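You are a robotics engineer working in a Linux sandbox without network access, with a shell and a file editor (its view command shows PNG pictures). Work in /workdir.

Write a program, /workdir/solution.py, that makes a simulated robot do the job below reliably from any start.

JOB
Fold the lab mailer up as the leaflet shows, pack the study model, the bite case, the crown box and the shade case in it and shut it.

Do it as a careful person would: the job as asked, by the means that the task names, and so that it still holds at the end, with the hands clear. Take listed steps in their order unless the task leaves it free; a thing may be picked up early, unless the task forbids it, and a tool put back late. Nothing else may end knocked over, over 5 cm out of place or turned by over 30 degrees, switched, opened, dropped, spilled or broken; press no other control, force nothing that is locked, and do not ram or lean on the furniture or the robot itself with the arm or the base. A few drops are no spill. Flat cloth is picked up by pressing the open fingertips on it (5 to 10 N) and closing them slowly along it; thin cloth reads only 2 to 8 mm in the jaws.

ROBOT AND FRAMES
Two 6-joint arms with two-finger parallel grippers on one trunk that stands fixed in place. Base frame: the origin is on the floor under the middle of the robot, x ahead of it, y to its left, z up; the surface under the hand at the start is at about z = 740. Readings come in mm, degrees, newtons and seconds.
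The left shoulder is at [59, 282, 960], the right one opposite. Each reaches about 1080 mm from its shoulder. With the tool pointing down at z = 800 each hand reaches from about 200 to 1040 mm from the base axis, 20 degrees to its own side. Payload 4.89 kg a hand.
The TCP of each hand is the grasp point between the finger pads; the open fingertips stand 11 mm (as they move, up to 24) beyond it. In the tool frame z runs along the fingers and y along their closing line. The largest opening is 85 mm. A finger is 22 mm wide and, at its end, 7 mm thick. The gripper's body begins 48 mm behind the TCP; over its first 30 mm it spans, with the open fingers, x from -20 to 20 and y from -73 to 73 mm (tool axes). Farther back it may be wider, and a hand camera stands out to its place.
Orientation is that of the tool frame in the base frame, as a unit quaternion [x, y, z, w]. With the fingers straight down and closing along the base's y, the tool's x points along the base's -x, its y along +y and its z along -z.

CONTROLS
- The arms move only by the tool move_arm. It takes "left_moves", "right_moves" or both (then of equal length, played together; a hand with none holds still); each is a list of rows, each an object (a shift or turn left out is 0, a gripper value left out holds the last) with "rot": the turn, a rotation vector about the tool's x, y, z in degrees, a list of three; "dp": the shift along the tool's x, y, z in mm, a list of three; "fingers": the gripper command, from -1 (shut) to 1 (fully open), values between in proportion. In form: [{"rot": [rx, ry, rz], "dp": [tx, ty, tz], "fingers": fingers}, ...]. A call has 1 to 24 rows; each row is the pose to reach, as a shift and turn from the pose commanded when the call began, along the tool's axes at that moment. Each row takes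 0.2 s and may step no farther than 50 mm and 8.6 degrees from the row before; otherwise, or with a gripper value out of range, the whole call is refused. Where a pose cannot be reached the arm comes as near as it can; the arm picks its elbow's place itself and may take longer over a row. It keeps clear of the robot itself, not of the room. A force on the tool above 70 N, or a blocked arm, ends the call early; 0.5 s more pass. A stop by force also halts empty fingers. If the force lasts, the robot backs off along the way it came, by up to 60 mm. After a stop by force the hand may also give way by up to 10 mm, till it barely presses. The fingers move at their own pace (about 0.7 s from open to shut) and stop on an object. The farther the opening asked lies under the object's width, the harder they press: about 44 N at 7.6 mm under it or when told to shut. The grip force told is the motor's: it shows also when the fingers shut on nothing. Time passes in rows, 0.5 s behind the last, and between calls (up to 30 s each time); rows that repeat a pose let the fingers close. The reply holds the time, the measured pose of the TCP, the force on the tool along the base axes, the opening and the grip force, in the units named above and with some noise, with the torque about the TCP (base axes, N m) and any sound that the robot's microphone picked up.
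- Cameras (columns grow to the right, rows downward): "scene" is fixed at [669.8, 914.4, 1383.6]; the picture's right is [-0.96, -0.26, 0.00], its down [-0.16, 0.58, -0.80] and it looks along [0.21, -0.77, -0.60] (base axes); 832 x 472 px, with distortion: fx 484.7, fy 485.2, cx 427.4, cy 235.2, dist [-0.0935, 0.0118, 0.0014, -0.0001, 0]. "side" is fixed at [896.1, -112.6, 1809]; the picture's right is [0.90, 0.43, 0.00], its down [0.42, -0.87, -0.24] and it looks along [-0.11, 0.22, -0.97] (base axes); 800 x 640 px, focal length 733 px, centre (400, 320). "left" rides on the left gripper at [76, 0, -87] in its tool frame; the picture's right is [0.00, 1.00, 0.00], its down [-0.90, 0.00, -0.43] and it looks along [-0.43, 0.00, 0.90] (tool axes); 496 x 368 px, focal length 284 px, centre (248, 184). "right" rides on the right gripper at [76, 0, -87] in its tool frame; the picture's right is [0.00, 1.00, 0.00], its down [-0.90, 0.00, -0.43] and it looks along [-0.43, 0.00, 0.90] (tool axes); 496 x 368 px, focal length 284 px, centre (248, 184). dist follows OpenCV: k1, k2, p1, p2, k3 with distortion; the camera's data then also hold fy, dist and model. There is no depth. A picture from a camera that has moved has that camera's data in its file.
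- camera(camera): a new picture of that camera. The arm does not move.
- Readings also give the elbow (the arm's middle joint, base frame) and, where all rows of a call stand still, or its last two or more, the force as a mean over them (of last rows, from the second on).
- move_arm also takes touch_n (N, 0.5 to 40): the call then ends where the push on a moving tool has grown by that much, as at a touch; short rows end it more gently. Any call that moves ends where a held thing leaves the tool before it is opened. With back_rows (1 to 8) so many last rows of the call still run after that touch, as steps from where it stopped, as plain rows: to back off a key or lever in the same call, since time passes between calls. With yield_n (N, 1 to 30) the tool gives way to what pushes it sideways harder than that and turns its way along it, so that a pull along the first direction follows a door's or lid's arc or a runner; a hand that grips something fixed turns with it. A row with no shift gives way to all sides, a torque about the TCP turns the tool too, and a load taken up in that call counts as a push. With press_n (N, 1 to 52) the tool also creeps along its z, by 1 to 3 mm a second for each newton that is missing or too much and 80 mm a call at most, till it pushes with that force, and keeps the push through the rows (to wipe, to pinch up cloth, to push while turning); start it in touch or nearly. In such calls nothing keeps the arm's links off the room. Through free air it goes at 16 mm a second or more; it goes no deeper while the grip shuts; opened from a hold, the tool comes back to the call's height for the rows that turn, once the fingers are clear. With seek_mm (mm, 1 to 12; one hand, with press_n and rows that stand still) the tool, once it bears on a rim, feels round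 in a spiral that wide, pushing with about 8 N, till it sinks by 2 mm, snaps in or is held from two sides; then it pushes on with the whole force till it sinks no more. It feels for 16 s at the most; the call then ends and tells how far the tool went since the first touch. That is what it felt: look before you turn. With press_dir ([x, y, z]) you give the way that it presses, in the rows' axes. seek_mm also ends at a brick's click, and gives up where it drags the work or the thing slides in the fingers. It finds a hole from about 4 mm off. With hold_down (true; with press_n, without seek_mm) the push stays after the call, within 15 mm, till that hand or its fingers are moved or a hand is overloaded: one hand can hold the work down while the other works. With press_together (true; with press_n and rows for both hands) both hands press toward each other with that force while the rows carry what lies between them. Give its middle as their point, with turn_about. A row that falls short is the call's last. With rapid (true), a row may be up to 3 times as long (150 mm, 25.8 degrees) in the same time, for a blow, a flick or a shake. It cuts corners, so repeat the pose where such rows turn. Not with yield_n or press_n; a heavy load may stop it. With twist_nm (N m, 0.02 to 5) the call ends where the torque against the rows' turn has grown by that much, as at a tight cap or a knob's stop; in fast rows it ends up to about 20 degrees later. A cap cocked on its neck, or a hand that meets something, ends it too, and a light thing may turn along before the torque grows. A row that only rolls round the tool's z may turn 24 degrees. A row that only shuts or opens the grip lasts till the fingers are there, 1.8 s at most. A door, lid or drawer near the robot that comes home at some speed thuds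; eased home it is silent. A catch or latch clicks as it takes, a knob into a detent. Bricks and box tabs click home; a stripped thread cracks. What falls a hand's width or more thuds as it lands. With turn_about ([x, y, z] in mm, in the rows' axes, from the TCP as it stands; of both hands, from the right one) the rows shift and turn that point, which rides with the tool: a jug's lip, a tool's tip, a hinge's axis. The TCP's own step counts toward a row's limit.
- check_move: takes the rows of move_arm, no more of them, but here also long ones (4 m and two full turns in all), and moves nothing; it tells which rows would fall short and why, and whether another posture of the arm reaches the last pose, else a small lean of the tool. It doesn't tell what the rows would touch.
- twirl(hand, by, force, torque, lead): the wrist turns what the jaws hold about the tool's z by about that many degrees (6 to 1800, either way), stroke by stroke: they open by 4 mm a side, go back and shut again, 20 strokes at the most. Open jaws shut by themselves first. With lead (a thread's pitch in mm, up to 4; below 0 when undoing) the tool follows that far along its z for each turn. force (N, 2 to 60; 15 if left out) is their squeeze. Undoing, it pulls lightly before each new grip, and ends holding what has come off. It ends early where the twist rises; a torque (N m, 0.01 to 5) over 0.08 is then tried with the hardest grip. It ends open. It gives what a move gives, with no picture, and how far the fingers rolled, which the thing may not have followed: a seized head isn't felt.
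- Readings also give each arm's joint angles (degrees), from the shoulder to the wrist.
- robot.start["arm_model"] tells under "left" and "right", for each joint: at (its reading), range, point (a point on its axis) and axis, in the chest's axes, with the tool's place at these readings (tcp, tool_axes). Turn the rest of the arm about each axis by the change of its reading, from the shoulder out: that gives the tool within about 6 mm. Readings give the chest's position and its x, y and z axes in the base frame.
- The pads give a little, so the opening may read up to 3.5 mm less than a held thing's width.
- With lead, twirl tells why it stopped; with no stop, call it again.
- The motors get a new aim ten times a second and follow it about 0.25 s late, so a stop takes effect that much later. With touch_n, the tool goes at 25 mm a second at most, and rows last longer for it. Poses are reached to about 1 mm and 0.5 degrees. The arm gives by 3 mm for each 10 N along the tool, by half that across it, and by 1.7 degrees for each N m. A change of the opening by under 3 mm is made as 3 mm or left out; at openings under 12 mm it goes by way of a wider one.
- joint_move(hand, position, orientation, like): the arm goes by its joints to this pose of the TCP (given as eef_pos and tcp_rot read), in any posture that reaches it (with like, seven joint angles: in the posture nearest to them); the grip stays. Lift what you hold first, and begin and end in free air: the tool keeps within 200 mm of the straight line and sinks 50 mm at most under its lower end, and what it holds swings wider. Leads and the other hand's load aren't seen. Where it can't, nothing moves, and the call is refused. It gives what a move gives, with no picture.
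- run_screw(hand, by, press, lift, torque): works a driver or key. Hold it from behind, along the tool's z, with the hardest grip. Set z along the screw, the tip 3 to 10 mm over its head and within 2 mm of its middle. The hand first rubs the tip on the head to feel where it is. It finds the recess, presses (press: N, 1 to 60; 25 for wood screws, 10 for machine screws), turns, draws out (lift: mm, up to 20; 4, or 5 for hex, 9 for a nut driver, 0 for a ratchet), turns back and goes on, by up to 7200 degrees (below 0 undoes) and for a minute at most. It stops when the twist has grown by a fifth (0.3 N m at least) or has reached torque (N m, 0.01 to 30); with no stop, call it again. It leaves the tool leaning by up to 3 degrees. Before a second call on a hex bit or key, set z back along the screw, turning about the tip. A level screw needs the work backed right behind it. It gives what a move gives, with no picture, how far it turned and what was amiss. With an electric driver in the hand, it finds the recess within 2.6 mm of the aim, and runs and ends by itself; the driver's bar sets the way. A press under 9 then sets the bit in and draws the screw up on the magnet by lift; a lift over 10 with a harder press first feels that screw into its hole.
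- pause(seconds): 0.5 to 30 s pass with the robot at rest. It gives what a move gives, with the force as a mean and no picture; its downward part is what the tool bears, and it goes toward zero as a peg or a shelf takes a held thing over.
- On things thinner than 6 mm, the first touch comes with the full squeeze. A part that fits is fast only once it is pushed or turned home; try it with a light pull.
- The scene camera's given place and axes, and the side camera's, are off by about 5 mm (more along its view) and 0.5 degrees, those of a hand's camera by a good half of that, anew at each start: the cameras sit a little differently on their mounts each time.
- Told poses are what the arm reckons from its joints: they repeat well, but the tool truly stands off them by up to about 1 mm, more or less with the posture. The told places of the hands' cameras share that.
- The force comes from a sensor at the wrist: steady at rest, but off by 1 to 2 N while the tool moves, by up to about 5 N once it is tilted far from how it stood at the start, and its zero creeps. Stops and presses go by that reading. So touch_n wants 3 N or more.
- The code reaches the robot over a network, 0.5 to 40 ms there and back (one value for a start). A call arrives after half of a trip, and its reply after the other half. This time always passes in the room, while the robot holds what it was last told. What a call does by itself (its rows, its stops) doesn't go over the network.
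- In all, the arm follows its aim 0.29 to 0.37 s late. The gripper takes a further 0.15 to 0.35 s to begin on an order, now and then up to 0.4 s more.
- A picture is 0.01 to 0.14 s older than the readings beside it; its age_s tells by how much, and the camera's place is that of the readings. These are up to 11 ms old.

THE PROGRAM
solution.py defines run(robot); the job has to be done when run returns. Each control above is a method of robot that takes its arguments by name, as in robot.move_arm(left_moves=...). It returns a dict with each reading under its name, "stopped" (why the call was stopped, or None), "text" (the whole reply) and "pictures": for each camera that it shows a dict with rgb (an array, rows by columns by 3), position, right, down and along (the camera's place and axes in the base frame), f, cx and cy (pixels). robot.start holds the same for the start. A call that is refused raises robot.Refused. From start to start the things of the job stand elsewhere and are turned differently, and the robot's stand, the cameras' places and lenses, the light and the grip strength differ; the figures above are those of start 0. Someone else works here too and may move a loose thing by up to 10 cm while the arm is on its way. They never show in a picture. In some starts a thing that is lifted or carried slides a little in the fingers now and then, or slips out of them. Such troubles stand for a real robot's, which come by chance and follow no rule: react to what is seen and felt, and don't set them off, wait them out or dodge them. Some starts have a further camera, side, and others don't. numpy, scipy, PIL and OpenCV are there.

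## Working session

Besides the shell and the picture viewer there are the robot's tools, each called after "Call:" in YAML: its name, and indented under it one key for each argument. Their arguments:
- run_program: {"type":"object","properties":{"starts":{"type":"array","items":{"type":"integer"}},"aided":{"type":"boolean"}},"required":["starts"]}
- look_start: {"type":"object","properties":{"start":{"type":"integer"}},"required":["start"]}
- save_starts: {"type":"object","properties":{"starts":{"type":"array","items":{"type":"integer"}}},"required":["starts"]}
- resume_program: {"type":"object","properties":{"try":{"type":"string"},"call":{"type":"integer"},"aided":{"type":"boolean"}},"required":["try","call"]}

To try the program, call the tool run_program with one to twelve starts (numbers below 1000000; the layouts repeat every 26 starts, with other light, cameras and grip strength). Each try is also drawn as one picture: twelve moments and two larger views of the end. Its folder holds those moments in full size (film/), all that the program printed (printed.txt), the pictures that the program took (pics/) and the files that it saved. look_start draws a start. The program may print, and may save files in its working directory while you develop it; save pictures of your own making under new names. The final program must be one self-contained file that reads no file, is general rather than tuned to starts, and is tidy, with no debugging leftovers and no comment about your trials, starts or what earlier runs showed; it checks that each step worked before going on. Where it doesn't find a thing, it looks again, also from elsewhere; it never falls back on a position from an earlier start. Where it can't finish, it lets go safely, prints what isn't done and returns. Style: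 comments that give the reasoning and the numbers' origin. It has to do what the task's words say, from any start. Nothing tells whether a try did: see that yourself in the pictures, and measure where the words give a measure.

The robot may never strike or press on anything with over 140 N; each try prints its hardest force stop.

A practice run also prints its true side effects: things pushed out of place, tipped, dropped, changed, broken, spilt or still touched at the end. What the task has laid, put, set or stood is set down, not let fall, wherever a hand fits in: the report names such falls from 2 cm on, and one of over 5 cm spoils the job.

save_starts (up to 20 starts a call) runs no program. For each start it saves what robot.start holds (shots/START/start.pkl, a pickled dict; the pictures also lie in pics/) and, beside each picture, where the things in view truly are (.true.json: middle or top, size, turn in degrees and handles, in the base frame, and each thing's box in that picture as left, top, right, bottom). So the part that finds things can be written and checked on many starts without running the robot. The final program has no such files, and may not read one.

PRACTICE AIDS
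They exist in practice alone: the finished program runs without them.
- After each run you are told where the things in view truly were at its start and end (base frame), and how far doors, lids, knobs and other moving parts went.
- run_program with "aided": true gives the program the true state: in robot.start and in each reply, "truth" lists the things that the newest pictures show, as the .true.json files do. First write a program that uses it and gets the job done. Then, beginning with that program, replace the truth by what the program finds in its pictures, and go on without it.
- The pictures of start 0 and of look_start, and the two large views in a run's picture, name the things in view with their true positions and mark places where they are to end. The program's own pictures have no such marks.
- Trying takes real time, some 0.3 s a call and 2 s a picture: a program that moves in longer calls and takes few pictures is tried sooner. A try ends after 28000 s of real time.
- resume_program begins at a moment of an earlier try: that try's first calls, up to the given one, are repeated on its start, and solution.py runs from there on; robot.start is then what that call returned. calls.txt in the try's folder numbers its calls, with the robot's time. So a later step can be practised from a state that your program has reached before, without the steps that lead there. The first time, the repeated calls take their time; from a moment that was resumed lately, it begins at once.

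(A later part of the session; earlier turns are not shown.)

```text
truly, parts that move: lab mailer left lid wing turns from 90 (shut) to 0 (open) degrees: 0 at the start, 0 to 172 on the way, 102.5 at the end; lab mailer left back ear turns from 90 (shut) to 0 (open) degrees: 0 at the start, -14 to 160.9 on the way, 89.5 at the end; lab mailer left inner wall turns from 90 (shut) to 0 (open) degrees: 0 at the start, 0 to 109 on the way, 91 at the end; lab mailer left wall top turns from 90 (shut) to 0 (open) degrees: 0 at the start, 0 to 94.2 on the way, 88.3 at the end; lab mailer lid turns from 90 (shut) to 0 (open) degrees: -0 at the start, -6.3 to 90.6 on the way, 90.6 at the end; lab mailer left outer wall turns from 90 (shut) to 0 (open) degrees: -0 at the start, -0.2 to 91 on the way, 89.5 at the end; lab mailer tuck flap turns from 90 (shut) to 0 (open) degrees: -0 at the start, -0.4 to 115.4 on the way, 89 at the end; lab mailer back wall turns from 90 (shut) to 0 (open) degrees: -0 at the start, -0.3 to 141.6 on the way, 91.2 at the end
The mailer is folded, packed and shut.

start 112: the program ran to its end; ended at 740 s after 380 calls; force stops 0; side effects: none; picture: runs/043_start112/film.png
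truly, at the start (base frame, mm): lab mailer middle [767.0, 161.0, 741.0], turned -53.0 degrees; study model middle [664.0, -220.0, 759.0], turned -28.0 degrees; lab mailer inside top [770.0, 163.0, 743.0], turned -53.0 degrees; bite case middle [739.0, -261.0, 758.0], turned -28.0 degrees; crown box middle [700.0, -149.0, 756.0], turned -28.0 degrees; shade case middle [775.0, -194.0, 755.0], turned -28.0 degrees; lab mailer left front ear middle [627.0, 205.0, 741.0], turned to -0.0 degrees (shut 90.0, open 0.0); lab mailer front wall middle [698.0, 109.0, 741.0], turned to 0.0 degrees (shut 90.0, open 0.0); yellow job tray middle [717.0, -210.0, 745.0], turned -28.0 degrees; lab mailer left outer wall middle [690.0, 264.0, 741.0], turned to -0.0 degrees (shut 90.0, open 0.0); lab mailer left wall top middle [669.0, 291.0, 741.0], turned to 0.0 degrees (shut 90.0, open 0.0); lab mailer left inner wall middle [649.0, 317.0, 741.0], turned to 0.0 degrees (shut 90.0, open 0.0); lab mailer right front ear middle [771.0, 13.0, 741.0], turned to -0.0 degrees (shut 90.0, open 0.0); lab mailer left back ear middle [763.0, 308.0, 741.0], turned to 0.0 degrees (shut 90.0, open 0.0)
truly, at the end (base frame, mm): lab mailer middle [665.0, 173.0, 741.0], turned -90.0 degrees; study model middle [689.0, 209.0, 756.0], turned -92.0 degrees; lab mailer inside top [669.0, 173.0, 743.0], turned -90.0 degrees; bite case middle [690.0, 135.0, 755.0], turned -90.0 degrees; crown box middle [642.0, 134.0, 753.0], turned -91.0 degrees; shade case middle [636.0, 205.0, 752.0], turned -90.0 degrees; lab mailer right wall top middle [665.0, 78.0, 802.0], turned to 92.7 degrees (shut 90.0, open 0.0); lab mailer left wall top middle [666.0, 268.0, 803.0], turned to 87.0 degrees (shut 90.0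, open 0.0); lab mailer right front ear middle [633.0, 78.0, 771.0], turned to 89.5 degrees (shut 90.0, open 0.0); lab mailer left front ear middle [634.0, 268.0, 771.0], turned to 89.5 degrees (shut 90.0, open 0.0); lab mailer right outer wall middle [665.0, 75.0, 772.0], turned to 89.6 degrees (shut 90.0, open 0.0); lab mailer left outer wall middle [666.0, 272.0, 772.0], turned to 89.6 degrees (shut 90.0, open 0.0); lab mailer right inner wall middle [665.0, 82.0, 772.0], turned to 86.6 degrees (shut 90.0, open 0.0); lab mailer left inner wall middle [666.0, 265.0, 773.0], turned to 92.3 degrees (shut 90.0, open 0.0); lab mailer right lid wing middle [665.0, 91.0, 778.0], turned to 103.3 degrees (shut 90.0, open 0.0); lab mailer left lid wing middle [666.0, 255.0, 778.0], turned to 102.4 degrees (shut 90.0, open 0.0)
truly, parts that move: lab mailer left front ear turns from 90 (shut) to 0 (open) degrees: -0 at the start, -12.3 to 160.6 on the way, 89.5 at the end; lab mailer front wall turns from 90 (shut) to 0 (open) degrees: 0 at the start, -1.2 to 140.8 on the way, 89.3 at the end; lab mailer left outer wall turns from 90 (shut) to 0 (open) degrees: -0 at the start, -0 to 91 on the way, 89.6 at the end; lab mailer left wall top turns from 90 (shut) to 0 (open) degrees: 0 at the start, 0 to 93.9 on the way, 87 at the end; lab mailer left inner wall turns from 90 (shut) to 0 (open) degrees: 0 at the start, 0 to 109.7 on the way, 92.3 at the end; lab mailer right front ear turns from 90 (shut) to 0 (open) degrees: -0 at the start, -12.3 to 160.1 on the way, 89.5 at the end; lab mailer left back ear turns from 90 (shut) to 0 (open) degrees: 0 at the start, -12.7 to 161.6 on the way, 89.5 at the end; lab mailer right inner wall turns from 90 (shut) to 0 (open) degrees: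 0 at the start, 0 to 107.9 on the way, 86.6 at the end
Looking again: the study model may have been moved.
The mailer is folded, packed and shut.

start 113: the program ran to its end; ended at 734 s after 381 calls; force stops 0; side effects: none; picture: runs/043_start113/film.png
truly, at the start (base frame, mm): lab mailer middle [733.0, 133.0, 741.0], turned -49.0 degrees; study model middle [790.0, -157.0, 759.0], turned -70.0 degrees; lab mailer inside top [736.0, 136.0, 743.0], turned -49.0 degrees; bite case middle [818.0, -238.0, 758.0], turned -70.0 degrees; crown box middle [863.0, -128.0, 756.0], turned -70.0 degrees; shade case middle [889.0, -213.0, 755.0], turned -70.0 degrees; lab mailer left front ear middle [590.0, 169.0, 741.0], turned to -0.0 degrees (shut 90.0, open 0.0); lab mailer left inner wall middle [605.0, 282.0, 741.0], turned to 0.0 degrees (shut 90.0, open 0.0); lab mailer left wall top middle [627.0, 257.0, 741.0], turned to 0.0 degrees (shut 90.0, open 0.0); lab mailer left outer wall middle [649.0, 231.0, 741.0], turned to -0.0 degrees (shut 90.0, open 0.0); lab mailer left back ear middle [720.0, 280.0, 741.0], turned to 0.0 degrees (shut 90.0, open 0.0); lab mailer front wall middle [667.0, 77.0, 741.0], turned to 0.0 degrees (shut 90.0, open 0.0); yellow job tray middle [835.0, -185.0, 745.0], turned -70.0 degrees; lab mailer back wall middle [799.0, 190.0, 741.0], turned to -0.0 degrees (shut 90.0, open 0.0); lab mailer left lid wing middle [793.0, 329.0, 741.0], turned to 0.0 degrees (shut 90.0, open 0.0); lab mailer right front ear middle [746.0, -13.0, 741.0], turned to -0.0 degrees (shut 90.0, open 0.0)
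truly, at the end (base frame, mm): lab mailer middle [667.0, 173.0, 741.0], turned -89.0 degrees; study model middle [688.0, 207.0, 756.0], turned -91.0 degrees; lab mailer inside top [671.0, 173.0, 743.0], turned -89.0 degrees; bite case middle [693.0, 136.0, 755.0], turned -89.0 degrees; crown box middle [646.0, 136.0, 753.0], turned -89.0 degrees; shade case middle [638.0, 202.0, 752.0], turned -89.0 degrees; lab mailer left wall top middle [666.0, 268.0, 803.0], turned to 88.0 degrees (shut 90.0, open 0.0); lab mailer right wall top middle [668.0, 78.0, 803.0], turned to 89.2 degrees (shut 90.0, open 0.0); lab mailer right front ear middle [636.0, 78.0, 771.0], turned to 89.5 degrees (shut 90.0, open 0.0); lab mailer left front ear middle [634.0, 268.0, 771.0], turned to 89.5 degrees (shut 90.0, open 0.0); lab mailer left outer wall middle [666.0, 272.0, 772.0], turned to 89.5 degrees (shut 90.0, open 0.0); lab mailer right outer wall middle [668.0, 75.0, 772.0], turned to 89.5 degrees (shut 90.0, open 0.0); lab mailer left inner wall middle [666.0, 265.0, 773.0], turned to 91.4 degrees (shut 90.0, open 0.0); lab mailer left lid wing middle [666.0, 257.0, 778.0], turned to 98.7 degrees (shut 90.0, open 0.0); lab mailer right inner wall middle [668.0, 82.0, 773.0], turned to 90.1 degrees (shut 90.0, open 0.0); lab mailer right lid wing middle [669.0, 91.0, 778.0], turned to 103.2 degrees (shut 90.0, open 0.0)
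truly, parts that move: lab mailer left front ear turns from 90 (shut) to 0 (open) degrees: -0 at the start, -12.7 to 160.7 on the way, 89.5 at the end; lab mailer left inner wall turns from 90 (shut) to 0 (open) degrees: 0 at the start, 0 to 110.3 on the way, 91.4 at the end; lab mailer left wall top turns from 90 (shut) to 0 (open) degrees: 0 at the start, 0 to 95.4 on the way, 88 at the end; lab mailer left outer wall turns from 90 (shut) to 0 (open) degrees: -0 at the start, -0 to 90.9 on the way, 89.5 at the end; lab mailer left back ear turns from 90 (shut) to 0 (open) degrees: 0 at the start, -16.3 to 163 on the way, 89.5 at the end; lab mailer front wall turns from 90 (shut) to 0 (open) degrees: 0 at the start, -1.1 to 141 on the way, 89.2 at the end; lab mailer back wall turns from 90 (shut) to 0 (open) degrees: -0 at the start, -0.3 to 142.2 on the way, 91.2 at the end; lab mailer left lid wing turns from 90 (shut) to 0 (open) degrees: 0 at the start, 0 to 172 on the way, 98.7 at the end
Looking again: the bite case may have been moved.
The mailer is folded, packed and shut.

start 114: the program ran to its end; ended at 753 s after 375 calls; force stops 1, the hardest at 70 N; side effects: none; picture: runs/043_start114/film.png
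truly, at the start (base frame, mm): lab mailer middle [762.0, 183.0, 741.0], turned -76.0 degrees; study model middle [806.0, -195.0, 759.0], turned 30.0 degrees; lab mailer inside top [766.0, 184.0, 743.0], turned -76.0 degrees; bite case middle [881.0, -152.0, 758.0], turned 30.0 degrees; crown box middle [765.0, -127.0, 756.0], turned 30.0 degrees; shade case middle [843.0, -87.0, 755.0], turned 30.0 degrees; lab mailer left front ear middle [650.0, 279.0, 741.0], turned to -0.0 degrees (shut 90.0, open 0.0); lab mailer front wall middle [678.0, 162.0, 741.0], turned to 0.0 degrees (shut 90.0, open 0.0); lab mailer left outer wall middle [731.0, 308.0, 741.0], turned to -0.0 degrees (shut 90.0, open 0.0); lab mailer right front ear middle [708.0, 46.0, 741.0], turned to -0.0 degrees (shut 90.0, open 0.0); lab mailer left wall top middle [722.0, 341.0, 741.0], turned to 0.0 degrees (shut 90.0, open 0.0); lab mailer left inner wall middle [714.0, 373.0, 741.0], turned to 0.0 degrees (shut 90.0, open 0.0); lab mailer right outer wall middle [793.0, 58.0, 741.0], turned to -0.0 degrees (shut 90.0, open 0.0); yellow job tray middle [826.0, -145.0, 745.0], turned 30.0 degrees; lab mailer left back ear middle [816.0, 320.0, 741.0], turned to 0.0 degrees (shut 90.0, open 0.0); lab mailer back wall middle [847.0, 204.0, 741.0], turned to -0.0 degrees (shut 90.0, open 0.0)
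truly, at the end (base frame, mm): lab mailer middle [662.0, 176.0, 741.0], turned -89.0 degrees; study model middle [682.0, 211.0, 756.0], turned 92.0 degrees; lab mailer inside top [666.0, 176.0, 743.0], turned -89.0 degrees; bite case middle [688.0, 139.0, 755.0], turned 90.0 degrees; crown box middle [642.0, 137.0, 753.0], turned 1.0 degrees; shade case middle [634.0, 207.0, 752.0], turned 91.0 degrees; lab mailer left wall top middle [661.0, 271.0, 803.0], turned to 85.1 degrees (shut 90.0, open 0.0); lab mailer right wall top middle [663.0, 80.0, 803.0], turned to 81.1 degrees (shut 90.0, open 0.0); lab mailer left front ear middle [629.0, 270.0, 771.0], turned to 89.5 degrees (shut 90.0, open 0.0); lab mailer right front ear middle [631.0, 80.0, 771.0], turned to 89.5 degrees (shut 90.0, open 0.0); lab mailer left outer wall middle [661.0, 274.0, 772.0], turned to 89.6 degrees (shut 90.0, open 0.0); lab mailer right outer wall middle [663.0, 77.0, 772.0], turned to 89.6 degrees (shut 90.0, open 0.0); lab mailer left inner wall middle [661.0, 267.0, 773.0], turned to 94.2 degrees (shut 90.0, open 0.0); lab mailer left lid wing middle [662.0, 259.0, 778.0], turned to 98.9 degrees (shut 90.0, open 0.0); lab mailer right inner wall middle [663.0, 84.0, 774.0], turned to 98.1 degrees (shut 90.0, open 0.0); lab mailer right lid wing middle [664.0, 94.0, 778.0], turned to 103.3 degrees (shut 90.0, open 0.0)
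truly, parts that move: lab mailer left front ear turns from 90 (shut) to 0 (open) degrees: -0 at the start, -11 to 158.2 on the way, 89.5 at the end; lab mailer front wall turns from 90 (shut) to 0 (open) degrees: 0 at the start, -1.1 to 140.1 on the way, 89.2 at the end; lab mailer left outer wall turns from 90 (shut) to 0 (open) degrees: -0 at the start, -0 to 91.2 on the way, 89.6 at the end; lab mailer right front ear turns from 90 (shut) to 0 (open) degrees: -0 at the start, -11 to 159.2 on the way, 89.5 at the end; lab mailer left wall top turns from 90 (shut) to 0 (open) degrees: 0 at the start, 0 to 93.5 on the way, 85.1 at the end; lab mailer left inner wall turns from 90 (shut) to 0 (open) degrees: 0 at the start, 0 to 111 on the way, 94.2 at the end; lab mailer right outer wall turns from 90 (shut) to 0 (open) degrees: -0 at the start, -0 to 90.4 on the way, 89.6 at the end; lab mailer left back ear turns from 90 (shut) to 0 (open) degrees: 0 at the start, -12.6 to 163.9 on the way, 89.5 at the end
Looking again: the arm stopped in row 7 (left hand): the force on the tool passed its limit at 70 N (the readings are from after the stop); the commanded pose is now the measured one.
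The mailer is folded, packed and shut.

start 115: the program ran to its end; ended at 781 s after 393 calls; force stops 0; side effects: none; picture: runs/043_start115/film.png
truly, at the start (base frame, mm): lab mailer middle [849.0, 233.0, 741.0], turned 31.0 degrees; study model middle [735.0, -138.0, 759.0], turned -29.0 degrees; lab mailer inside top [846.0, 237.0, 743.0], turned 31.0 degrees; bite case middle [810.0, -181.0, 758.0], turned -29.0 degrees; crown box middle [772.0, -68.0, 756.0], turned -29.0 degrees; shade case middle [847.0, -115.0, 755.0], turned -29.0 degrees; lab mailer left lid wing middle [666.0, 326.0, 741.0], turned to 0.0 degrees (shut 90.0, open 0.0); lab mailer left back ear middle [702.0, 245.0, 741.0], turned to 0.0 degrees (shut 90.0, open 0.0); lab mailer lid middle [760.0, 381.0, 741.0], turned to -0.0 degrees (shut 90.0, open 0.0); lab mailer tuck flap middle [719.0, 452.0, 741.0], turned to -0.0 degrees (shut 90.0, open 0.0); lab mailer back wall middle [804.0, 308.0, 741.0], turned to -0.0 degrees (shut 90.0, open 0.0); lab mailer left outer wall middle [738.0, 167.0, 741.0], turned to -0.0 degrees (shut 90.0, open 0.0); lab mailer left wall top middle [709.0, 150.0, 741.0], turned to 0.0 degrees (shut 90.0, open 0.0); lab mailer left inner wall middle [680.0, 133.0, 741.0], turned to 0.0 degrees (shut 90.0, open 0.0); lab mailer right lid wing middle [854.0, 438.0, 741.0], turned to 0.0 degrees (shut 90.0, open 0.0); yellow job tray middle [788.0, -130.0, 745.0], turned -29.0 degrees
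truly, at the end (base frame, mm): lab mailer middle [668.0, 175.0, 741.0], turned -90.0 degrees; study model middle [689.0, 211.0, 756.0], turned -92.0 degrees; lab mailer inside top [672.0, 175.0, 743.0], turned -90.0 degrees; bite case middle [694.0, 138.0, 755.0], turned -89.0 degrees; crown box middle [647.0, 136.0, 753.0], turned -90.0 degrees; shade case middle [641.0, 205.0, 752.0], turned -90.0 degrees; lab mailer right wall top middle [669.0, 80.0, 803.0], turned to 90.0 degrees (shut 90.0, open 0.0); lab mailer left wall top middle [668.0, 270.0, 802.0], turned to 90.7 degrees (shut 90.0, open 0.0); lab mailer right front ear middle [637.0, 80.0, 771.0], turned to 89.5 degrees (shut 90.0, open 0.0); lab mailer left front ear middle [636.0, 270.0, 771.0], turned to 89.5 degrees (shut 90.0, open 0.0); lab mailer left outer wall middle [668.0, 273.0, 772.0], turned to 89.5 degrees (shut 90.0, open 0.0); lab mailer right outer wall middle [669.0, 76.0, 772.0], turned to 89.5 degrees (shut 90.0, open 0.0); lab mailer left lid wing middle [668.0, 258.0, 779.0], turned to 99.2 degrees (shut 90.0, open 0.0); lab mailer right lid wing middle [669.0, 93.0, 779.0], turned to 103.3 degrees (shut 90.0, open 0.0); lab mailer right inner wall middle [669.0, 83.0, 773.0], turned to 89.3 degrees (shut 90.0, open 0.0); lab mailer left inner wall middle [668.0, 266.0, 772.0], turned to 88.6 degrees (shut 90.0, open 0.0)
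truly, parts that move: lab mailer left lid wing turns from 90 (shut) to 0 (open) degrees: 0 at the start, 0 to 172 on the way, 99.2 at the end; lab mailer left back ear turns from 90 (shut) to 0 (open) degrees: 0 at the start, -14.2 to 163.5 on the way, 89.5 at the end; lab mailer lid turns from 90 (shut) to 0 (open) degrees: -0 at the start, -6 to 90.4 on the way, 90.4 at the end; lab mailer tuck flap turns from 90 (shut) to 0 (open) degrees: -0 at the start, -0.3 to 115.5 on the way, 89.2 at the end; lab mailer back wall turns from 90 (shut) to 0 (open) degrees: -0 at the start, -0.4 to 141.7 on the way, 91.2 at the end; lab mailer left outer wall turns from 90 (shut) to 0 (open) degrees: -0 at the start, -0.6 to 91.2 on the way, 89.5 at the end; lab mailer left wall top turns from 90 (shut) to 0 (open) degrees: 0 at the start, 0 to 92 on the way, 90.7 at the end; lab mailer left inner wall turns from 90 (shut) to 0 (open) degrees: 0 at the start, 0 to 110.4 on the way, 88.6 at the end
Looking again: the study model may have been moved.
The mailer is folded, packed and shut.

start 116: the program ran to its end; ended at 756 s after 381 calls; force stops 0; side effects: none; picture: runs/043_start116/film.png
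truly, at the start (base frame, mm): lab mailer middle [811.0, 243.0, 741.0], turned 32.0 degrees; study model middle [801.0, -205.0, 759.0], turned 27.0 degrees; lab mailer inside top [809.0, 246.0, 743.0], turned 32.0 degrees; bite case middle [879.0, -167.0, 758.0], turned 27.0 degrees; crown box middle [764.0, -135.0, 756.0], turned 27.0 degrees; shade case middle [844.0, -99.0, 755.0], turned 27.0 degrees; lab mailer left back ear middle [664.0, 252.0, 741.0], turned to 0.0 degrees (shut 90.0, open 0.0); lab mailer left outer wall middle [702.0, 174.0, 741.0], turned to -0.0 degrees (shut 90.0, open 0.0); lab mailer left wall top middle [673.0, 156.0, 741.0], turned to 0.0 degrees (shut 90.0, open 0.0); lab mailer left lid wing middle [627.0, 331.0, 741.0], turned to 0.0 degrees (shut 90.0, open 0.0); lab mailer left inner wall middle [645.0, 138.0, 741.0], turned to 0.0 degrees (shut 90.0, open 0.0); lab mailer back wall middle [765.0, 317.0, 741.0], turned to -0.0 degrees (shut 90.0, open 0.0); lab mailer lid middle [720.0, 389.0, 741.0], turned to -0.0 degrees (shut 90.0, open 0.0); lab mailer left front ear middle [755.0, 107.0, 741.0], turned to -0.0 degrees (shut 90.0, open 0.0); lab mailer front wall middle [858.0, 169.0, 741.0], turned to 0.0 degrees (shut 90.0, open 0.0); lab mailer tuck flap middle [676.0, 458.0, 741.0], turned to -0.0 degrees (shut 90.0, open 0.0)
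truly, at the end (base frame, mm): lab mailer middle [667.0, 175.0, 741.0], turned -90.0 degrees; study model middle [689.0, 210.0, 756.0], turned 91.0 degrees; lab mailer inside top [671.0, 175.0, 743.0], turned -90.0 degrees; bite case middle [692.0, 137.0, 755.0], turned 90.0 degrees; crown box middle [645.0, 137.0, 753.0], turned 0.0 degrees; shade case middle [640.0, 207.0, 752.0], turned 90.0 degrees; lab mailer right wall top middle [667.0, 80.0, 803.0], turned to 88.3 degrees (shut 90.0, open 0.0); lab mailer left wall top middle [667.0, 270.0, 802.0], turned to 91.6 degrees (shut 90.0, open 0.0); lab mailer right front ear middle [635.0, 80.0, 771.0], turned to 89.5 degrees (shut 90.0, open 0.0); lab mailer left front ear middle [635.0, 270.0, 771.0], turned to 89.5 degrees (shut 90.0, open 0.0); lab mailer right outer wall middle [667.0, 77.0, 772.0], turned to 89.5 degrees (shut 90.0, open 0.0); lab mailer left outer wall middle [667.0, 274.0, 772.0], turned to 89.6 degrees (shut 90.0, open 0.0); lab mailer right lid wing middle [667.0, 93.0, 779.0], turned to 103.2 degrees (shut 90.0, open 0.0); lab mailer right inner wall middle [667.0, 84.0, 773.0], turned to 91.1 degrees (shut 90.0, open 0.0); lab mailer left lid wing middle [667.0, 257.0, 779.0], turned to 102.3 degrees (shut 90.0, open 0.0); lab mailer left inner wall middle [667.0, 267.0, 772.0], turned to 87.7 degrees (shut 90.0, open 0.0)
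truly, parts that move: lab mailer left back ear turns from 90 (shut) to 0 (open) degrees: 0 at the start, -14 to 161.9 on the way, 89.5 at the end; lab mailer left outer wall turns from 90 (shut) to 0 (open) degrees: -0 at the start, -0.6 to 90.9 on the way, 89.6 at the end; lab mailer left wall top turns from 90 (shut) to 0 (open) degrees: 0 at the start, 0 to 94.1 on the way, 91.6 at the end; lab mailer left lid wing turns from 90 (shut) to 0 (open) degrees: 0 at the start, 0 to 172 on the way, 102.3 at the end; lab mailer left inner wall turns from 90 (shut) to 0 (open) degrees: 0 at the start, 0 to 110 on the way, 87.7 at the end; lab mailer back wall turns from 90 (shut) to 0 (open) degrees: -0 at the start, -0.3 to 141.6 on the way, 91.2 at the end; lab mailer lid turns from 90 (shut) to 0 (open) degrees: -0 at the start, -6.6 to 90 on the way, 90 at the end; lab mailer left front ear turns from 90 (shut) to 0 (open) degrees: -0 at the start, -12.3 to 160.7 on the way, 89.5 at the end
The mailer is folded, packed and shut.

start 117: the program ran to its end; ended at 761 s after 382 calls; force stops 0; side effects: none; picture: runs/043_start117/film.png
truly, at the start (base frame, mm): lab mailer middle [779.0, 148.0, 741.0], turned -132.0 degrees; study model middle [909.0, -206.0, 759.0], turned 130.0 degrees; lab mailer inside top [782.0, 146.0, 743.0], turned -132.0 degrees; bite case middle [854.0, -140.0, 758.0], turned 130.0 degrees; crown box middle [850.0, -259.0, 756.0], turned 130.0 degrees; shade case middle [796.0, -189.0, 755.0], turned 130.0 degrees; lab mailer right front ear middle [635.0, 116.0, 741.0], turned to -0.0 degrees (shut 90.0, open 0.0); lab mailer right wall top middle [670.0, 27.0, 741.0], turned to -0.0 degrees (shut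 90.0, open 0.0); lab mailer right inner wall middle [648.0, 2.0, 741.0], turned to 0.0 degrees (shut 90.0, open 0.0); lab mailer right outer wall middle [693.0, 52.0, 741.0], turned to -0.0 degrees (shut 90.0, open 0.0); lab mailer front wall middle [714.0, 206.0, 741.0], turned to 0.0 degrees (shut 90.0, open 0.0); lab mailer right back ear middle [763.0, 2.0, 741.0], turned to 0.0 degrees (shut 90.0, open 0.0); lab mailer left front ear middle [795.0, 295.0, 741.0], turned to -0.0 degrees (shut 90.0, open 0.0); yellow job tray middle [856.0, -196.0, 745.0], turned 130.0 degrees; lab mailer back wall middle [844.0, 90.0, 741.0], turned to -0.0 degrees (shut 90.0, open 0.0)
truly, at the end (base frame, mm): lab mailer middle [715.0, 176.0, 741.0], turned -90.0 degrees; study model middle [736.0, 210.0, 756.0], turned 90.0 degrees; lab mailer inside top [719.0, 176.0, 743.0], turned -90.0 degrees; bite case middle [741.0, 137.0, 755.0], turned 91.0 degrees; crown box middle [697.0, 138.0, 753.0], turned 90.0 degrees; shade case middle [689.0, 206.0, 752.0], turned 90.0 degrees; lab mailer left wall top middle [715.0, 271.0, 803.0], turned to 84.0 degrees (shut 90.0, open 0.0); lab mailer right wall top middle [715.0, 81.0, 803.0], turned to 84.0 degrees (shut 90.0, open 0.0); lab mailer left front ear middle [683.0, 271.0, 771.0], turned to 89.5 degrees (shut 90.0, open 0.0); lab mailer right front ear middle [683.0, 81.0, 771.0], turned to 89.5 degrees (shut 90.0, open 0.0); lab mailer left outer wall middle [715.0, 275.0, 772.0], turned to 89.6 degrees (shut 90.0, open 0.0); lab mailer right outer wall middle [715.0, 78.0, 772.0], turned to 89.6 degrees (shut 90.0, open 0.0); lab mailer left inner wall middle [715.0, 267.0, 773.0], turned to 95.3 degrees (shut 90.0,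 open 0.0); lab mailer left lid wing middle [716.0, 259.0, 778.0], turned to 99.4 degrees (shut 90.0, open 0.0); lab mailer right inner wall middle [715.0, 85.0, 773.0], turned to 95.3 degrees (shut 90.0, open 0.0); lab mailer right lid wing middle [715.0, 94.0, 778.0], turned to 103.3 degrees (shut 90.0, open 0.0)
truly, parts that move: lab mailer right front ear turns from 90 (shut) to 0 (open) degrees: -0 at the start, -10.5 to 160.7 on the way, 89.5 at the end; lab mailer right wall top turns from 90 (shut) to 0 (open) degrees: -0 at the start, -0 to 99.1 on the way, 84 at the end; lab mailer right inner wall turns from 90 (shut) to 0 (open) degrees: 0 at the start, 0 to 108 on the way, 95.3 at the end; lab mailer right outer wall turns from 90 (shut) to 0 (open) degrees: -0 at the start, -0 to 90.5 on the way, 89.6 at the end; lab mailer front wall turns from 90 (shut) to 0 (open) degrees: 0 at the start, -1 to 139.9 on the way, 89.2 at the end; lab mailer right back ear turns from 90 (shut) to 0 (open) degrees: 0 at the start, -1 to 162.1 on the way, 89.5 at the end; lab mailer left front ear turns from 90 (shut) to 0 (open) degrees: -0 at the start, -10.5 to 159.9 on the way, 89.5 at the end; lab mailer back wall turns from 90 (shut) to 0 (open) degrees: -0 at the start, -0.2 to 141.4 on the way, 91.2 at the end
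The mailer is folded, packed and shut.

start 118: the program ran to its end; ended at 779 s after 398 calls; force stops 0; side effects: none; picture: runs/043_start118/film.png
truly, at the start (base frame, mm): lab mailer middle [780.0, 317.0, 741.0], turned -119.0 degrees; study model middle [846.0, -51.0, 759.0], turned -176.0 degrees; lab mailer inside top [783.0, 315.0, 743.0], turned -119.0 degrees; bite case middle [760.0, -55.0, 758.0], turned -176.0 degrees; crown box middle [853.0, -129.0, 756.0], turned -176.0 degrees; shade case middle [765.0, -131.0, 755.0], turned -176.0 degrees; lab mailer front wall middle [704.0, 358.0, 741.0], turned to 0.0 degrees (shut 90.0, open 0.0); lab mailer right front ear middle [647.0, 253.0, 741.0], turned to -0.0 degrees (shut 90.0, open 0.0); lab mailer right outer wall middle [717.0, 204.0, 741.0], turned to -0.0 degrees (shut 90.0, open 0.0); lab mailer left front ear middle [762.0, 463.0, 741.0], turned to -0.0 degrees (shut 90.0, open 0.0); lab mailer right wall top middle [701.0, 174.0, 741.0], turned to 0.0 degrees (shut 90.0, open 0.0); lab mailer right inner wall middle [685.0, 145.0, 741.0], turned to 0.0 degrees (shut 90.0, open 0.0); lab mailer left outer wall middle [842.0, 430.0, 741.0], turned to -0.0 degrees (shut 90.0, open 0.0); lab mailer back wall middle [856.0, 275.0, 741.0], turned to -0.0 degrees (shut 90.0, open 0.0); lab mailer right back ear middle [797.0, 170.0, 741.0], turned to 0.0 degrees (shut 90.0, open 0.0); lab mailer left wall top middle [858.0, 459.0, 741.0], turned to 0.0 degrees (shut 90.0, open 0.0)
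truly, at the end (base frame, mm): lab mailer middle [668.0, 174.0, 741.0], turned -89.0 degrees; study model middle [688.0, 210.0, 756.0], turned 92.0 degrees; lab mailer inside top [672.0, 174.0, 743.0], turned -89.0 degrees; bite case middle [693.0, 138.0, 755.0], turned 91.0 degrees; crown box middle [648.0, 137.0, 753.0], turned -180.0 degrees; shade case middle [643.0, 205.0, 752.0], turned 91.0 degrees; lab mailer right wall top middle [669.0, 79.0, 803.0], turned to 85.9 degrees (shut 90.0, open 0.0); lab mailer left wall top middle [667.0, 270.0, 803.0], turned to 85.0 degrees (shut 90.0, open 0.0); lab mailer right front ear middle [637.0, 79.0, 771.0], turned to 89.5 degrees (shut 90.0, open 0.0); lab mailer left front ear middle [635.0, 269.0, 771.0], turned to 89.5 degrees (shut 90.0, open 0.0); lab mailer right outer wall middle [669.0, 76.0, 772.0], turned to 89.6 degrees (shut 90.0, open 0.0); lab mailer left outer wall middle [667.0, 273.0, 772.0], turned to 89.6 degrees (shut 90.0, open 0.0); lab mailer right lid wing middle [669.0, 93.0, 779.0], turned to 103.3 degrees (shut 90.0, open 0.0); lab mailer right inner wall middle [669.0, 83.0, 773.0], turned to 93.4 degrees (shut 90.0, open 0.0); lab mailer left lid wing middle [668.0, 258.0, 779.0], turned to 99.6 degrees (shut 90.0, open 0.0); lab mailer left inner wall middle [667.0, 266.0, 773.0], turned to 94.3 degrees (shut 90.0, open 0.0)
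truly, parts that move: lab mailer front wall turns from 90 (shut) to 0 (open) degrees: 0 at the start, -1.2 to 140.3 on the way, 89.1 at the end; lab mailer right front ear turns from 90 (shut) to 0 (open) degrees: -0 at the start, -11.3 to 159.9 on the way, 89.5 at the end; lab mailer right outer wall turns from 90 (shut) to 0 (open) degrees: -0 at the start, -0 to 90.5 on the way, 89.6 at the end; lab mailer left front ear turns from 90 (shut) to 0 (open) degrees: -0 at the start, -11.3 to 160.9 on the way, 89.5 at the end; lab mailer right wall top turns from 90 (shut) to 0 (open) degrees: 0 at the start, 0 to 99.1 on the way, 85.9 at the end; lab mailer right inner wall turns from 90 (shut) to 0 (open) degrees: 0 at the start, 0 to 107.9 on the way, 93.4 at the end; lab mailer left outer wall turns from 90 (shut) to 0 (open) degrees: -0 at the start, -0 to 91.1 on the way, 89.6 at the end; lab mailer back wall turns from 90 (shut) to 0 (open) degrees: -0 at the start, -0.3 to 141.4 on the way, 91.2 at the end
The mailer is folded, packed and shut.

start 119: the program ran to its end; ended at 765 s after 380 calls; force stops 0; side effects: none; picture: runs/043_start119/film.png
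truly, at the start (base frame, mm): lab mailer middle [860.0, 131.0, 741.0], turned 45.0 degrees; study model middle [946.0, -235.0, 759.0], turned 122.0 degrees; lab mailer inside top [857.0, 134.0, 743.0], turned 45.0 degrees; bite case middle [902.0, -162.0, 758.0], turned 122.0 degrees; crown box middle [880.0, -279.0, 756.0], turned 122.0 degrees; shade case middle [837.0, -202.0, 755.0], turned 122.0 degrees; lab mailer left lid wing middle [660.0, 176.0, 741.0], turned to 0.0 degrees (shut 90.0, open 0.0); lab mailer left back ear middle [715.0, 107.0, 741.0], turned to 0.0 degrees (shut 90.0, open 0.0); lab mailer lid middle [738.0, 253.0, 741.0], turned to -0.0 degrees (shut 90.0, open 0.0); lab mailer tuck flap middle [680.0, 311.0, 741.0], turned to -0.0 degrees (shut 90.0, open 0.0); lab mailer back wall middle [799.0, 193.0, 741.0], turned to -0.0 degrees (shut 90.0, open 0.0); lab mailer left outer wall middle [769.0, 40.0, 741.0], turned to -0.0 degrees (shut 90.0, open 0.0); lab mailer left wall top middle [745.0, 16.0, 741.0], turned to 0.0 degrees (shut 90.0, open 0.0); lab mailer left inner wall middle [722.0, -8.0, 741.0], turned to 0.0 degrees (shut 90.0, open 0.0); lab mailer right lid wing middle [815.0, 331.0, 741.0], turned to 0.0 degrees (shut 90.0, open 0.0); lab mailer right back ear middle [884.0, 277.0, 741.0], turned to 0.0 degrees (shut 90.0, open 0.0)
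truly, at the end (base frame, mm): lab mailer middle [716.0, 176.0, 741.0], turned -90.0 degrees; study model middle [735.0, 209.0, 756.0], turned 91.0 degrees; lab mailer inside top [720.0, 176.0, 743.0], turned -90.0 degrees; bite case middle [741.0, 137.0, 755.0], turned 90.0 degrees; crown box middle [694.0, 137.0, 753.0], turned 90.0 degrees; shade case middle [689.0, 206.0, 752.0], turned 90.0 degrees; lab mailer left wall top middle [716.0, 271.0, 803.0], turned to 88.2 degrees (shut 90.0, open 0.0); lab mailer right wall top middle [716.0, 81.0, 803.0], turned to 89.2 degrees (shut 90.0, open 0.0); lab mailer left front ear middle [684.0, 271.0, 771.0], turned to 89.5 degrees (shut 90.0, open 0.0); lab mailer right front ear middle [684.0, 81.0, 771.0], turned to 89.5 degrees (shut 90.0, open 0.0); lab mailer left outer wall middle [716.0, 274.0, 772.0], turned to 89.5 degrees (shut 90.0, open 0.0); lab mailer right outer wall middle [716.0, 77.0, 772.0], turned to 89.5 degrees (shut 90.0, open 0.0); lab mailer left inner wall middle [716.0, 267.0, 773.0], turned to 91.2 degrees (shut 90.0, open 0.0); lab mailer left lid wing middle [716.0, 259.0, 778.0], turned to 99.2 degrees (shut 90.0, open 0.0); lab mailer right inner wall middle [716.0, 84.0, 773.0], turned to 90.1 degrees (shut 90.0, open 0.0); lab mailer right lid wing middle [716.0, 94.0, 778.0], turned to 103.3 degrees (shut 90.0, open 0.0)
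truly, parts that move: lab mailer left lid wing turns from 90 (shut) to 0 (open) degrees: 0 at the start, 0 to 172 on the way, 99.2 at the end; lab mailer left back ear turns from 90 (shut) to 0 (open) degrees: 0 at the start, -14.3 to 164.2 on the way, 89.5 at the end; lab mailer lid turns from 90 (shut) to 0 (open) degrees: -0 at the start, -6.4 to 91.2 on the way, 91.2 at the end; lab mailer tuck flap turns from 90 (shut) to 0 (open) degrees: -0 at the start, -0.1 to 115.5 on the way, 88.4 at the end; lab mailer back wall turns from 90 (shut) to 0 (open) degrees: -0 at the start, -0.2 to 141.7 on the way, 91.2 at the end; lab mailer left outer wall turns from 90 (shut) to 0 (open) degrees: -0 at the start, -0.1 to 91.1 on the way, 89.5 at the end; lab mailer left wall top turns from 90 (shut) to 0 (open) degrees: 0 at the start, -0.2 to 91.8 on the way, 88.2 at the end; lab mailer left inner wall turns from 90 (shut) to 0 (open) degrees: 0 at the start, -0.2 to 110.8 on the way, 91.2 at the end
The mailer is folded, packed and shut.

start 120: the program ran to its end; ended at 714 s after 365 calls; force stops 0; side effects: none; picture: runs/043_start120/film.png
truly, at the start (base frame, mm): lab mailer middle [738.0, 270.0, 741.0], turned -144.0 degrees; study model middle [760.0, -88.0, 759.0], turned -172.0 degrees; lab mailer inside top [740.0, 267.0, 743.0], turned -144.0 degrees; bite case middle [675.0, -100.0, 758.0], turned -172.0 degrees; crown box middle [773.0, -166.0, 756.0], turned -172.0 degrees; shade case middle [685.0, -175.0, 755.0], turned -172.0 degrees; lab mailer right front ear middle [591.0, 268.0, 741.0], turned to -0.0 degrees (shut 90.0, open 0.0); lab mailer front wall middle [687.0, 340.0, 741.0], turned to 0.0 degrees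 (shut 90.0, open 0.0); lab mailer right outer wall middle [634.0, 193.0, 741.0], turned to -0.0 degrees (shut 90.0, open 0.0); lab mailer right wall top middle [607.0, 173.0, 741.0], turned to 0.0 degrees (shut 90.0, open 0.0); lab mailer right inner wall middle [580.0, 154.0, 741.0], turned to 0.0 degrees (shut 90.0, open 0.0); lab mailer right back ear middle [692.0, 130.0, 741.0], turned to 0.0 degrees (shut 90.0, open 0.0); lab mailer left front ear middle [784.0, 410.0, 741.0], turned to -0.0 degrees (shut 90.0, open 0.0); yellow job tray middle [723.0, -127.0, 745.0], turned -172.0 degrees; lab mailer back wall middle [790.0, 200.0, 741.0], turned to -0.0 degrees (shut 90.0, open 0.0); lab mailer left outer wall middle [842.0, 346.0, 741.0], turned to -0.0 degrees (shut 90.0, open 0.0)
truly, at the end (base frame, mm): lab mailer middle [666.0, 174.0, 741.0], turned -90.0 degrees; study model middle [688.0, 209.0, 756.0], turned 91.0 degrees; lab mailer inside top [670.0, 174.0, 743.0], turned -90.0 degrees; bite case middle [691.0, 135.0, 755.0], turned 90.0 degrees; crown box middle [645.0, 135.0, 753.0], turned 179.0 degrees; shade case middle [642.0, 203.0, 752.0], turned 89.0 degrees; lab mailer right wall top middle [665.0, 79.0, 803.0], turned to 83.1 degrees (shut 90.0, open 0.0); lab mailer left wall top middle [667.0, 269.0, 803.0], turned to 83.0 degrees (shut 90.0, open 0.0); lab mailer right front ear middle [633.0, 79.0, 771.0], turned to 89.5 degrees (shut 90.0, open 0.0); lab mailer left front ear middle [635.0, 269.0, 771.0], turned to 89.5 degrees (shut 90.0, open 0.0); lab mailer right outer wall middle [665.0, 75.0, 772.0], turned to 89.6 degrees (shut 90.0, open 0.0); lab mailer left outer wall middle [667.0, 272.0, 772.0], turned to 89.6 degrees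 (shut 90.0, open 0.0); lab mailer right inner wall middle [665.0, 82.0, 773.0], turned to 96.2 degrees (shut 90.0, open 0.0); lab mailer right lid wing middle [666.0, 92.0, 778.0], turned to 103.3 degrees (shut 90.0, open 0.0); lab mailer left inner wall middle [667.0, 265.0, 773.0], turned to 96.3 degrees (shut 90.0, open 0.0); lab mailer left lid wing middle [667.0, 257.0, 778.0], turned to 99.4 degrees (shut 90.0, open 0.0)
truly, parts that move: lab mailer right front ear turns from 90 (shut) to 0 (open) degrees: -0 at the start, -10 to 161.1 on the way, 89.5 at the end; lab mailer front wall turns from 90 (shut) to 0 (open) degrees: 0 at the start, -1.1 to 139.7 on the way, 89.3 at the end; lab mailer right outer wall turns from 90 (shut) to 0 (open) degrees: -0 at the start, -0 to 90.5 on the way, 89.6 at the end; lab mailer right wall top turns from 90 (shut) to 0 (open) degrees: 0 at the start, 0 to 99.2 on the way, 83.1 at the end; lab mailer right inner wall turns from 90 (shut) to 0 (open) degrees: 0 at the start, 0 to 109.3 on the way, 96.2 at the end; lab mailer right back ear turns from 90 (shut) to 0 (open) degrees: 0 at the start, -0.8 to 162 on the way, 89.5 at the end; lab mailer left front ear turns from 90 (shut) to 0 (open) degrees: -0 at the start, -10 to 160.5 on the way, 89.5 at the end; lab mailer back wall turns from 90 (shut) to 0 (open) degrees: -0 at the start, -0.2 to 141.7 on the way, 91.1 at the end
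The mailer is folded, packed and shut.
```

```bash
cd /workdir; grep '^\*' runs/043_start109/trace.txt | cut -c1-210; echo; grep '^\*' runs/043_start114/trace.txt | cut -c1-210 | head -30
```

```text
* table [796.5 172.5  40.3] None edge 621.0 tray [ 749.6 -163.8   60.6   75.5   85.2] [-2.7  0.1 -0.5 -0.  -0.1 -0.2] [ 1.   4.1 -3.9  0.4  0.3  0.1]
* [17] confirm carry_blank q=0.78
* [23] survey x1 q=0.90 [796.4 172.3  40.4] err  
* [25] confirm carry_blank q=0.86
* [35] survey x1 q=0.98 [732.3 137.9 -22.9] err  
* [39] confirm carry_blank q=0.76
* [50] survey x1 q=0.94 [676.4 265.1 -82.9] err  
* [54] confirm carry_blank q=0.92
* [63] survey x1 q=0.92 [655.9 261.9 -90. ] err  
* [67] confirm fold_back_wall q=0.77
* [82] survey x1 q=0.97 [655.2 261.5 -90.5] err  BW=83/-1
* [86] confirm fold_front_wall q=0.93
* [99] survey x1 q=0.96 [656.  262.1 -90.6] err  BW=81/-1 FW=83/-1
* [103] confirm drag_box q=0.70
* [113] survey x1 q=0.97 [637.9 259.4 -90.4] err  
* [117] confirm fold_ears q=0.90
* [132] survey x1 q=0.97 [638.  259.7 -90.4] err  BW=75/-1 FW=75/-1 RBE=91/-1 RFE=91/-1
* [136] confirm fold_ears q=0.82
* [151] survey x1 q=0.95 [638.5 259.8 -90.4] err  BW=74/-1 FW=77/-1 LBE=93/-1 LFE=93/-1
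* [155] confirm roll_side q=0.87
* [170] roll_side:1050 ['stopped in row 5 (left hand): the held thing left the tool; the commanded pose is now the measured one']
* [172] roll_side:1051 ['stopped in row 6 (left hand): the held thing left the tool; the commanded pose is now the measured one']
* [175] roll_side:1055 ['heard: click, click']
* [184] survey x1 q=0.91 [640.9 260.4 -91.4] err  BW=88/-1 FW=87/-1 LOW=89/-1
* [188] confirm roll_side q=0.88
* [199] roll_side:1054 ['stops so far: 1, the hardest at 70 N', 'stopped in row 6 (left hand): the force on the tool passed its limit at 70 N (the readings are from after the stop); the commanded']
* [200] let_go:1491 ['stops so far: 1, the hardest at 70 N']
* [201] let_go:1491 ['stops so far: 1, the hardest at 70 N']
* [202] let_go:1489 ['stops so far: 1, the hardest at 70 N']
* [203] let_go:1491 ['stops so far: 1, the hardest at 70 N']
* [204] clear:1274 ['stops so far: 1, the hardest at 70 N']
* [205] clear:1275 ['stops so far: 1, the hardest at 70 N']
* [206] survey:1313 ['stops so far: 1, the hardest at 70 N']
* [207] survey x1 q=0.73 [642.1 261.5 -91.4] err  BW=89/-1 FW=87/-1 ROW=96/-1 RWT=2/-1 RIW=0/-1
* [208] clear:1275 ['stops so far: 1, the hardest at 70 N']
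* [209] drag_box:843 ['stops so far: 1, the hardest at 70 N']
* [211] confirm drag_box q=0.47
* [212] drag_box:845 ['stops so far: 1, the hardest at 70 N']
* [213] drag_box:846 ['stops so far: 1, the hardest at 70 N']
* [214] drag_box:847 ['stops so far: 1, the hardest at 70 N']
* [215] drag_box:850 ['stops so far: 1, the hardest at 70 N']
* [216] drag_box:851 ['stops so far: 1, the hardest at 70 N']
* [217] drag_box:852 ['stops so far: 1, the hardest at 70 N']
* [218] clear:1274 ['stops so far: 1, the hardest at 70 N']
* [219] clear:1275 ['stops so far: 1, the hardest at 70 N']
* [220] survey:1313 ['stops so far: 1, the hardest at 70 N']
* [221] survey x1 q=0.75 [710.8 176.5 -89.9] err  
* [222] clear:1275 ['stops so far: 1, the hardest at 70 N']
* [223] find:1454 ['stops so far: 1, the hardest at 70 N']
* [225] find:1461 ['stops so far: 1, the hardest at 70 N']
* [226] find x2 study model [ 694.7 -172.8  -29.7] 746.0 box [349.3 -16.9] err 
* [227] clear:1274 ['stops so far: 1, the hardest at 70 N']
* [228] clear:1275 ['stops so far: 1, the hardest at 70 N']
* [229] pick:1189 ['stops so far: 1, the hardest at 70 N']
* [230] confirm pick q=0.29
* [231] let_go:1491 ['stops so far: 1, the hardest at 70 N']
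* [232] clear:1274 ['stops so far: 1, the hardest at 70 N']
* [233] clear:1275 ['stops so far: 1, the hardest at 70 N']
* [234] survey:1313 ['stops so far: 1, the hardest at 70 N']
* [236] survey:1313 ['stops so far: 1, the hardest at 70 N']
* [238] survey:1313 ['stops so far: 1, the hardest at 70 N']
* [240] survey:1313 ['stops so far: 1, the hardest at 70 N']
* [242] clear:1275 ['stops so far: 1, the hardest at 70 N']
* end 

* table [761.9 183.1 -75.8] None edge 571.0 tray [ 825.8 -145.2   30.1   85.9   75.7] [-3.3 -0.4  2.2 -0.   0.2 -0.1] [-1.4 -0.3  2.9 -0.3 -0.2 -0.1]
* [17] confirm carry_blank q=0.89
* [28] survey x1 q=0.93 [626.1 258.6 -89.3] err  
* [32] confirm carry_blank q=0.92
* [41] survey x1 q=0.92 [606.7 259.3 -90. ] err  
* [45] confirm fold_back_wall q=0.90
* [60] survey x1 q=0.95 [605.7 259.1 -90.6] err  BW=83/-1
* [64] confirm fold_front_wall q=0.94
* [77] survey x1 q=0.91 [606.6 259.5 -90.7] err  BW=82/-1 FW=83/-1
* [81] confirm drag_box q=0.84
* [91] survey x1 q=0.93 [588.  260.3 -89.8] err  
* [95] confirm fold_ears q=0.91
* [110] survey x1 q=0.90 [588.7 260.4 -89.8] err  BW=75/-1 FW=76/-1 RBE=92/-1 RFE=91/-1
* [114] confirm fold_ears q=0.90
* [129] survey x1 q=0.89 [588.8 261.  -89.8] err  BW=75/-1 FW=77/-1 LBE=95/-1 LFE=92/-1
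* [133] confirm roll_side q=0.93
* [148] roll_side:1050 ['stopped in row 5 (left hand): the held thing left the tool; the commanded pose is now the measured one']
* [153] roll_side:1056 ['heard: click, click']
* [161] survey x1 q=0.87 [590.1 261.  -90.3] err  BW=89/-1 FW=87/-1 LOW=89/-1
* [165] confirm roll_side q=0.87
* [174] roll_side:1050 ['stopped in row 5 (right hand): the held thing left the tool; the commanded pose is now the measured one']
* [177] roll_side:1054 ['stops so far: 1, the hardest at 70 N', 'stopped in row 7 (left hand): the force on the tool passed its limit at 70 N (the readings are from after the stop); the commanded']
* [178] let_go:1491 ['stops so far: 1, the hardest at 70 N']
* [179] let_go:1491 ['stops so far: 1, the hardest at 70 N']
* [180] let_go:1489 ['stops so far: 1, the hardest at 70 N']
* [181] let_go:1491 ['stops so far: 1, the hardest at 70 N']
* [182] clear:1274 ['stops so far: 1, the hardest at 70 N']
* [183] clear:1275 ['stops so far: 1, the hardest at 70 N']
* [184] survey:1313 ['stops so far: 1, the hardest at 70 N']
* [186] survey:1313 ['stops so far: 1, the hardest at 70 N']
```

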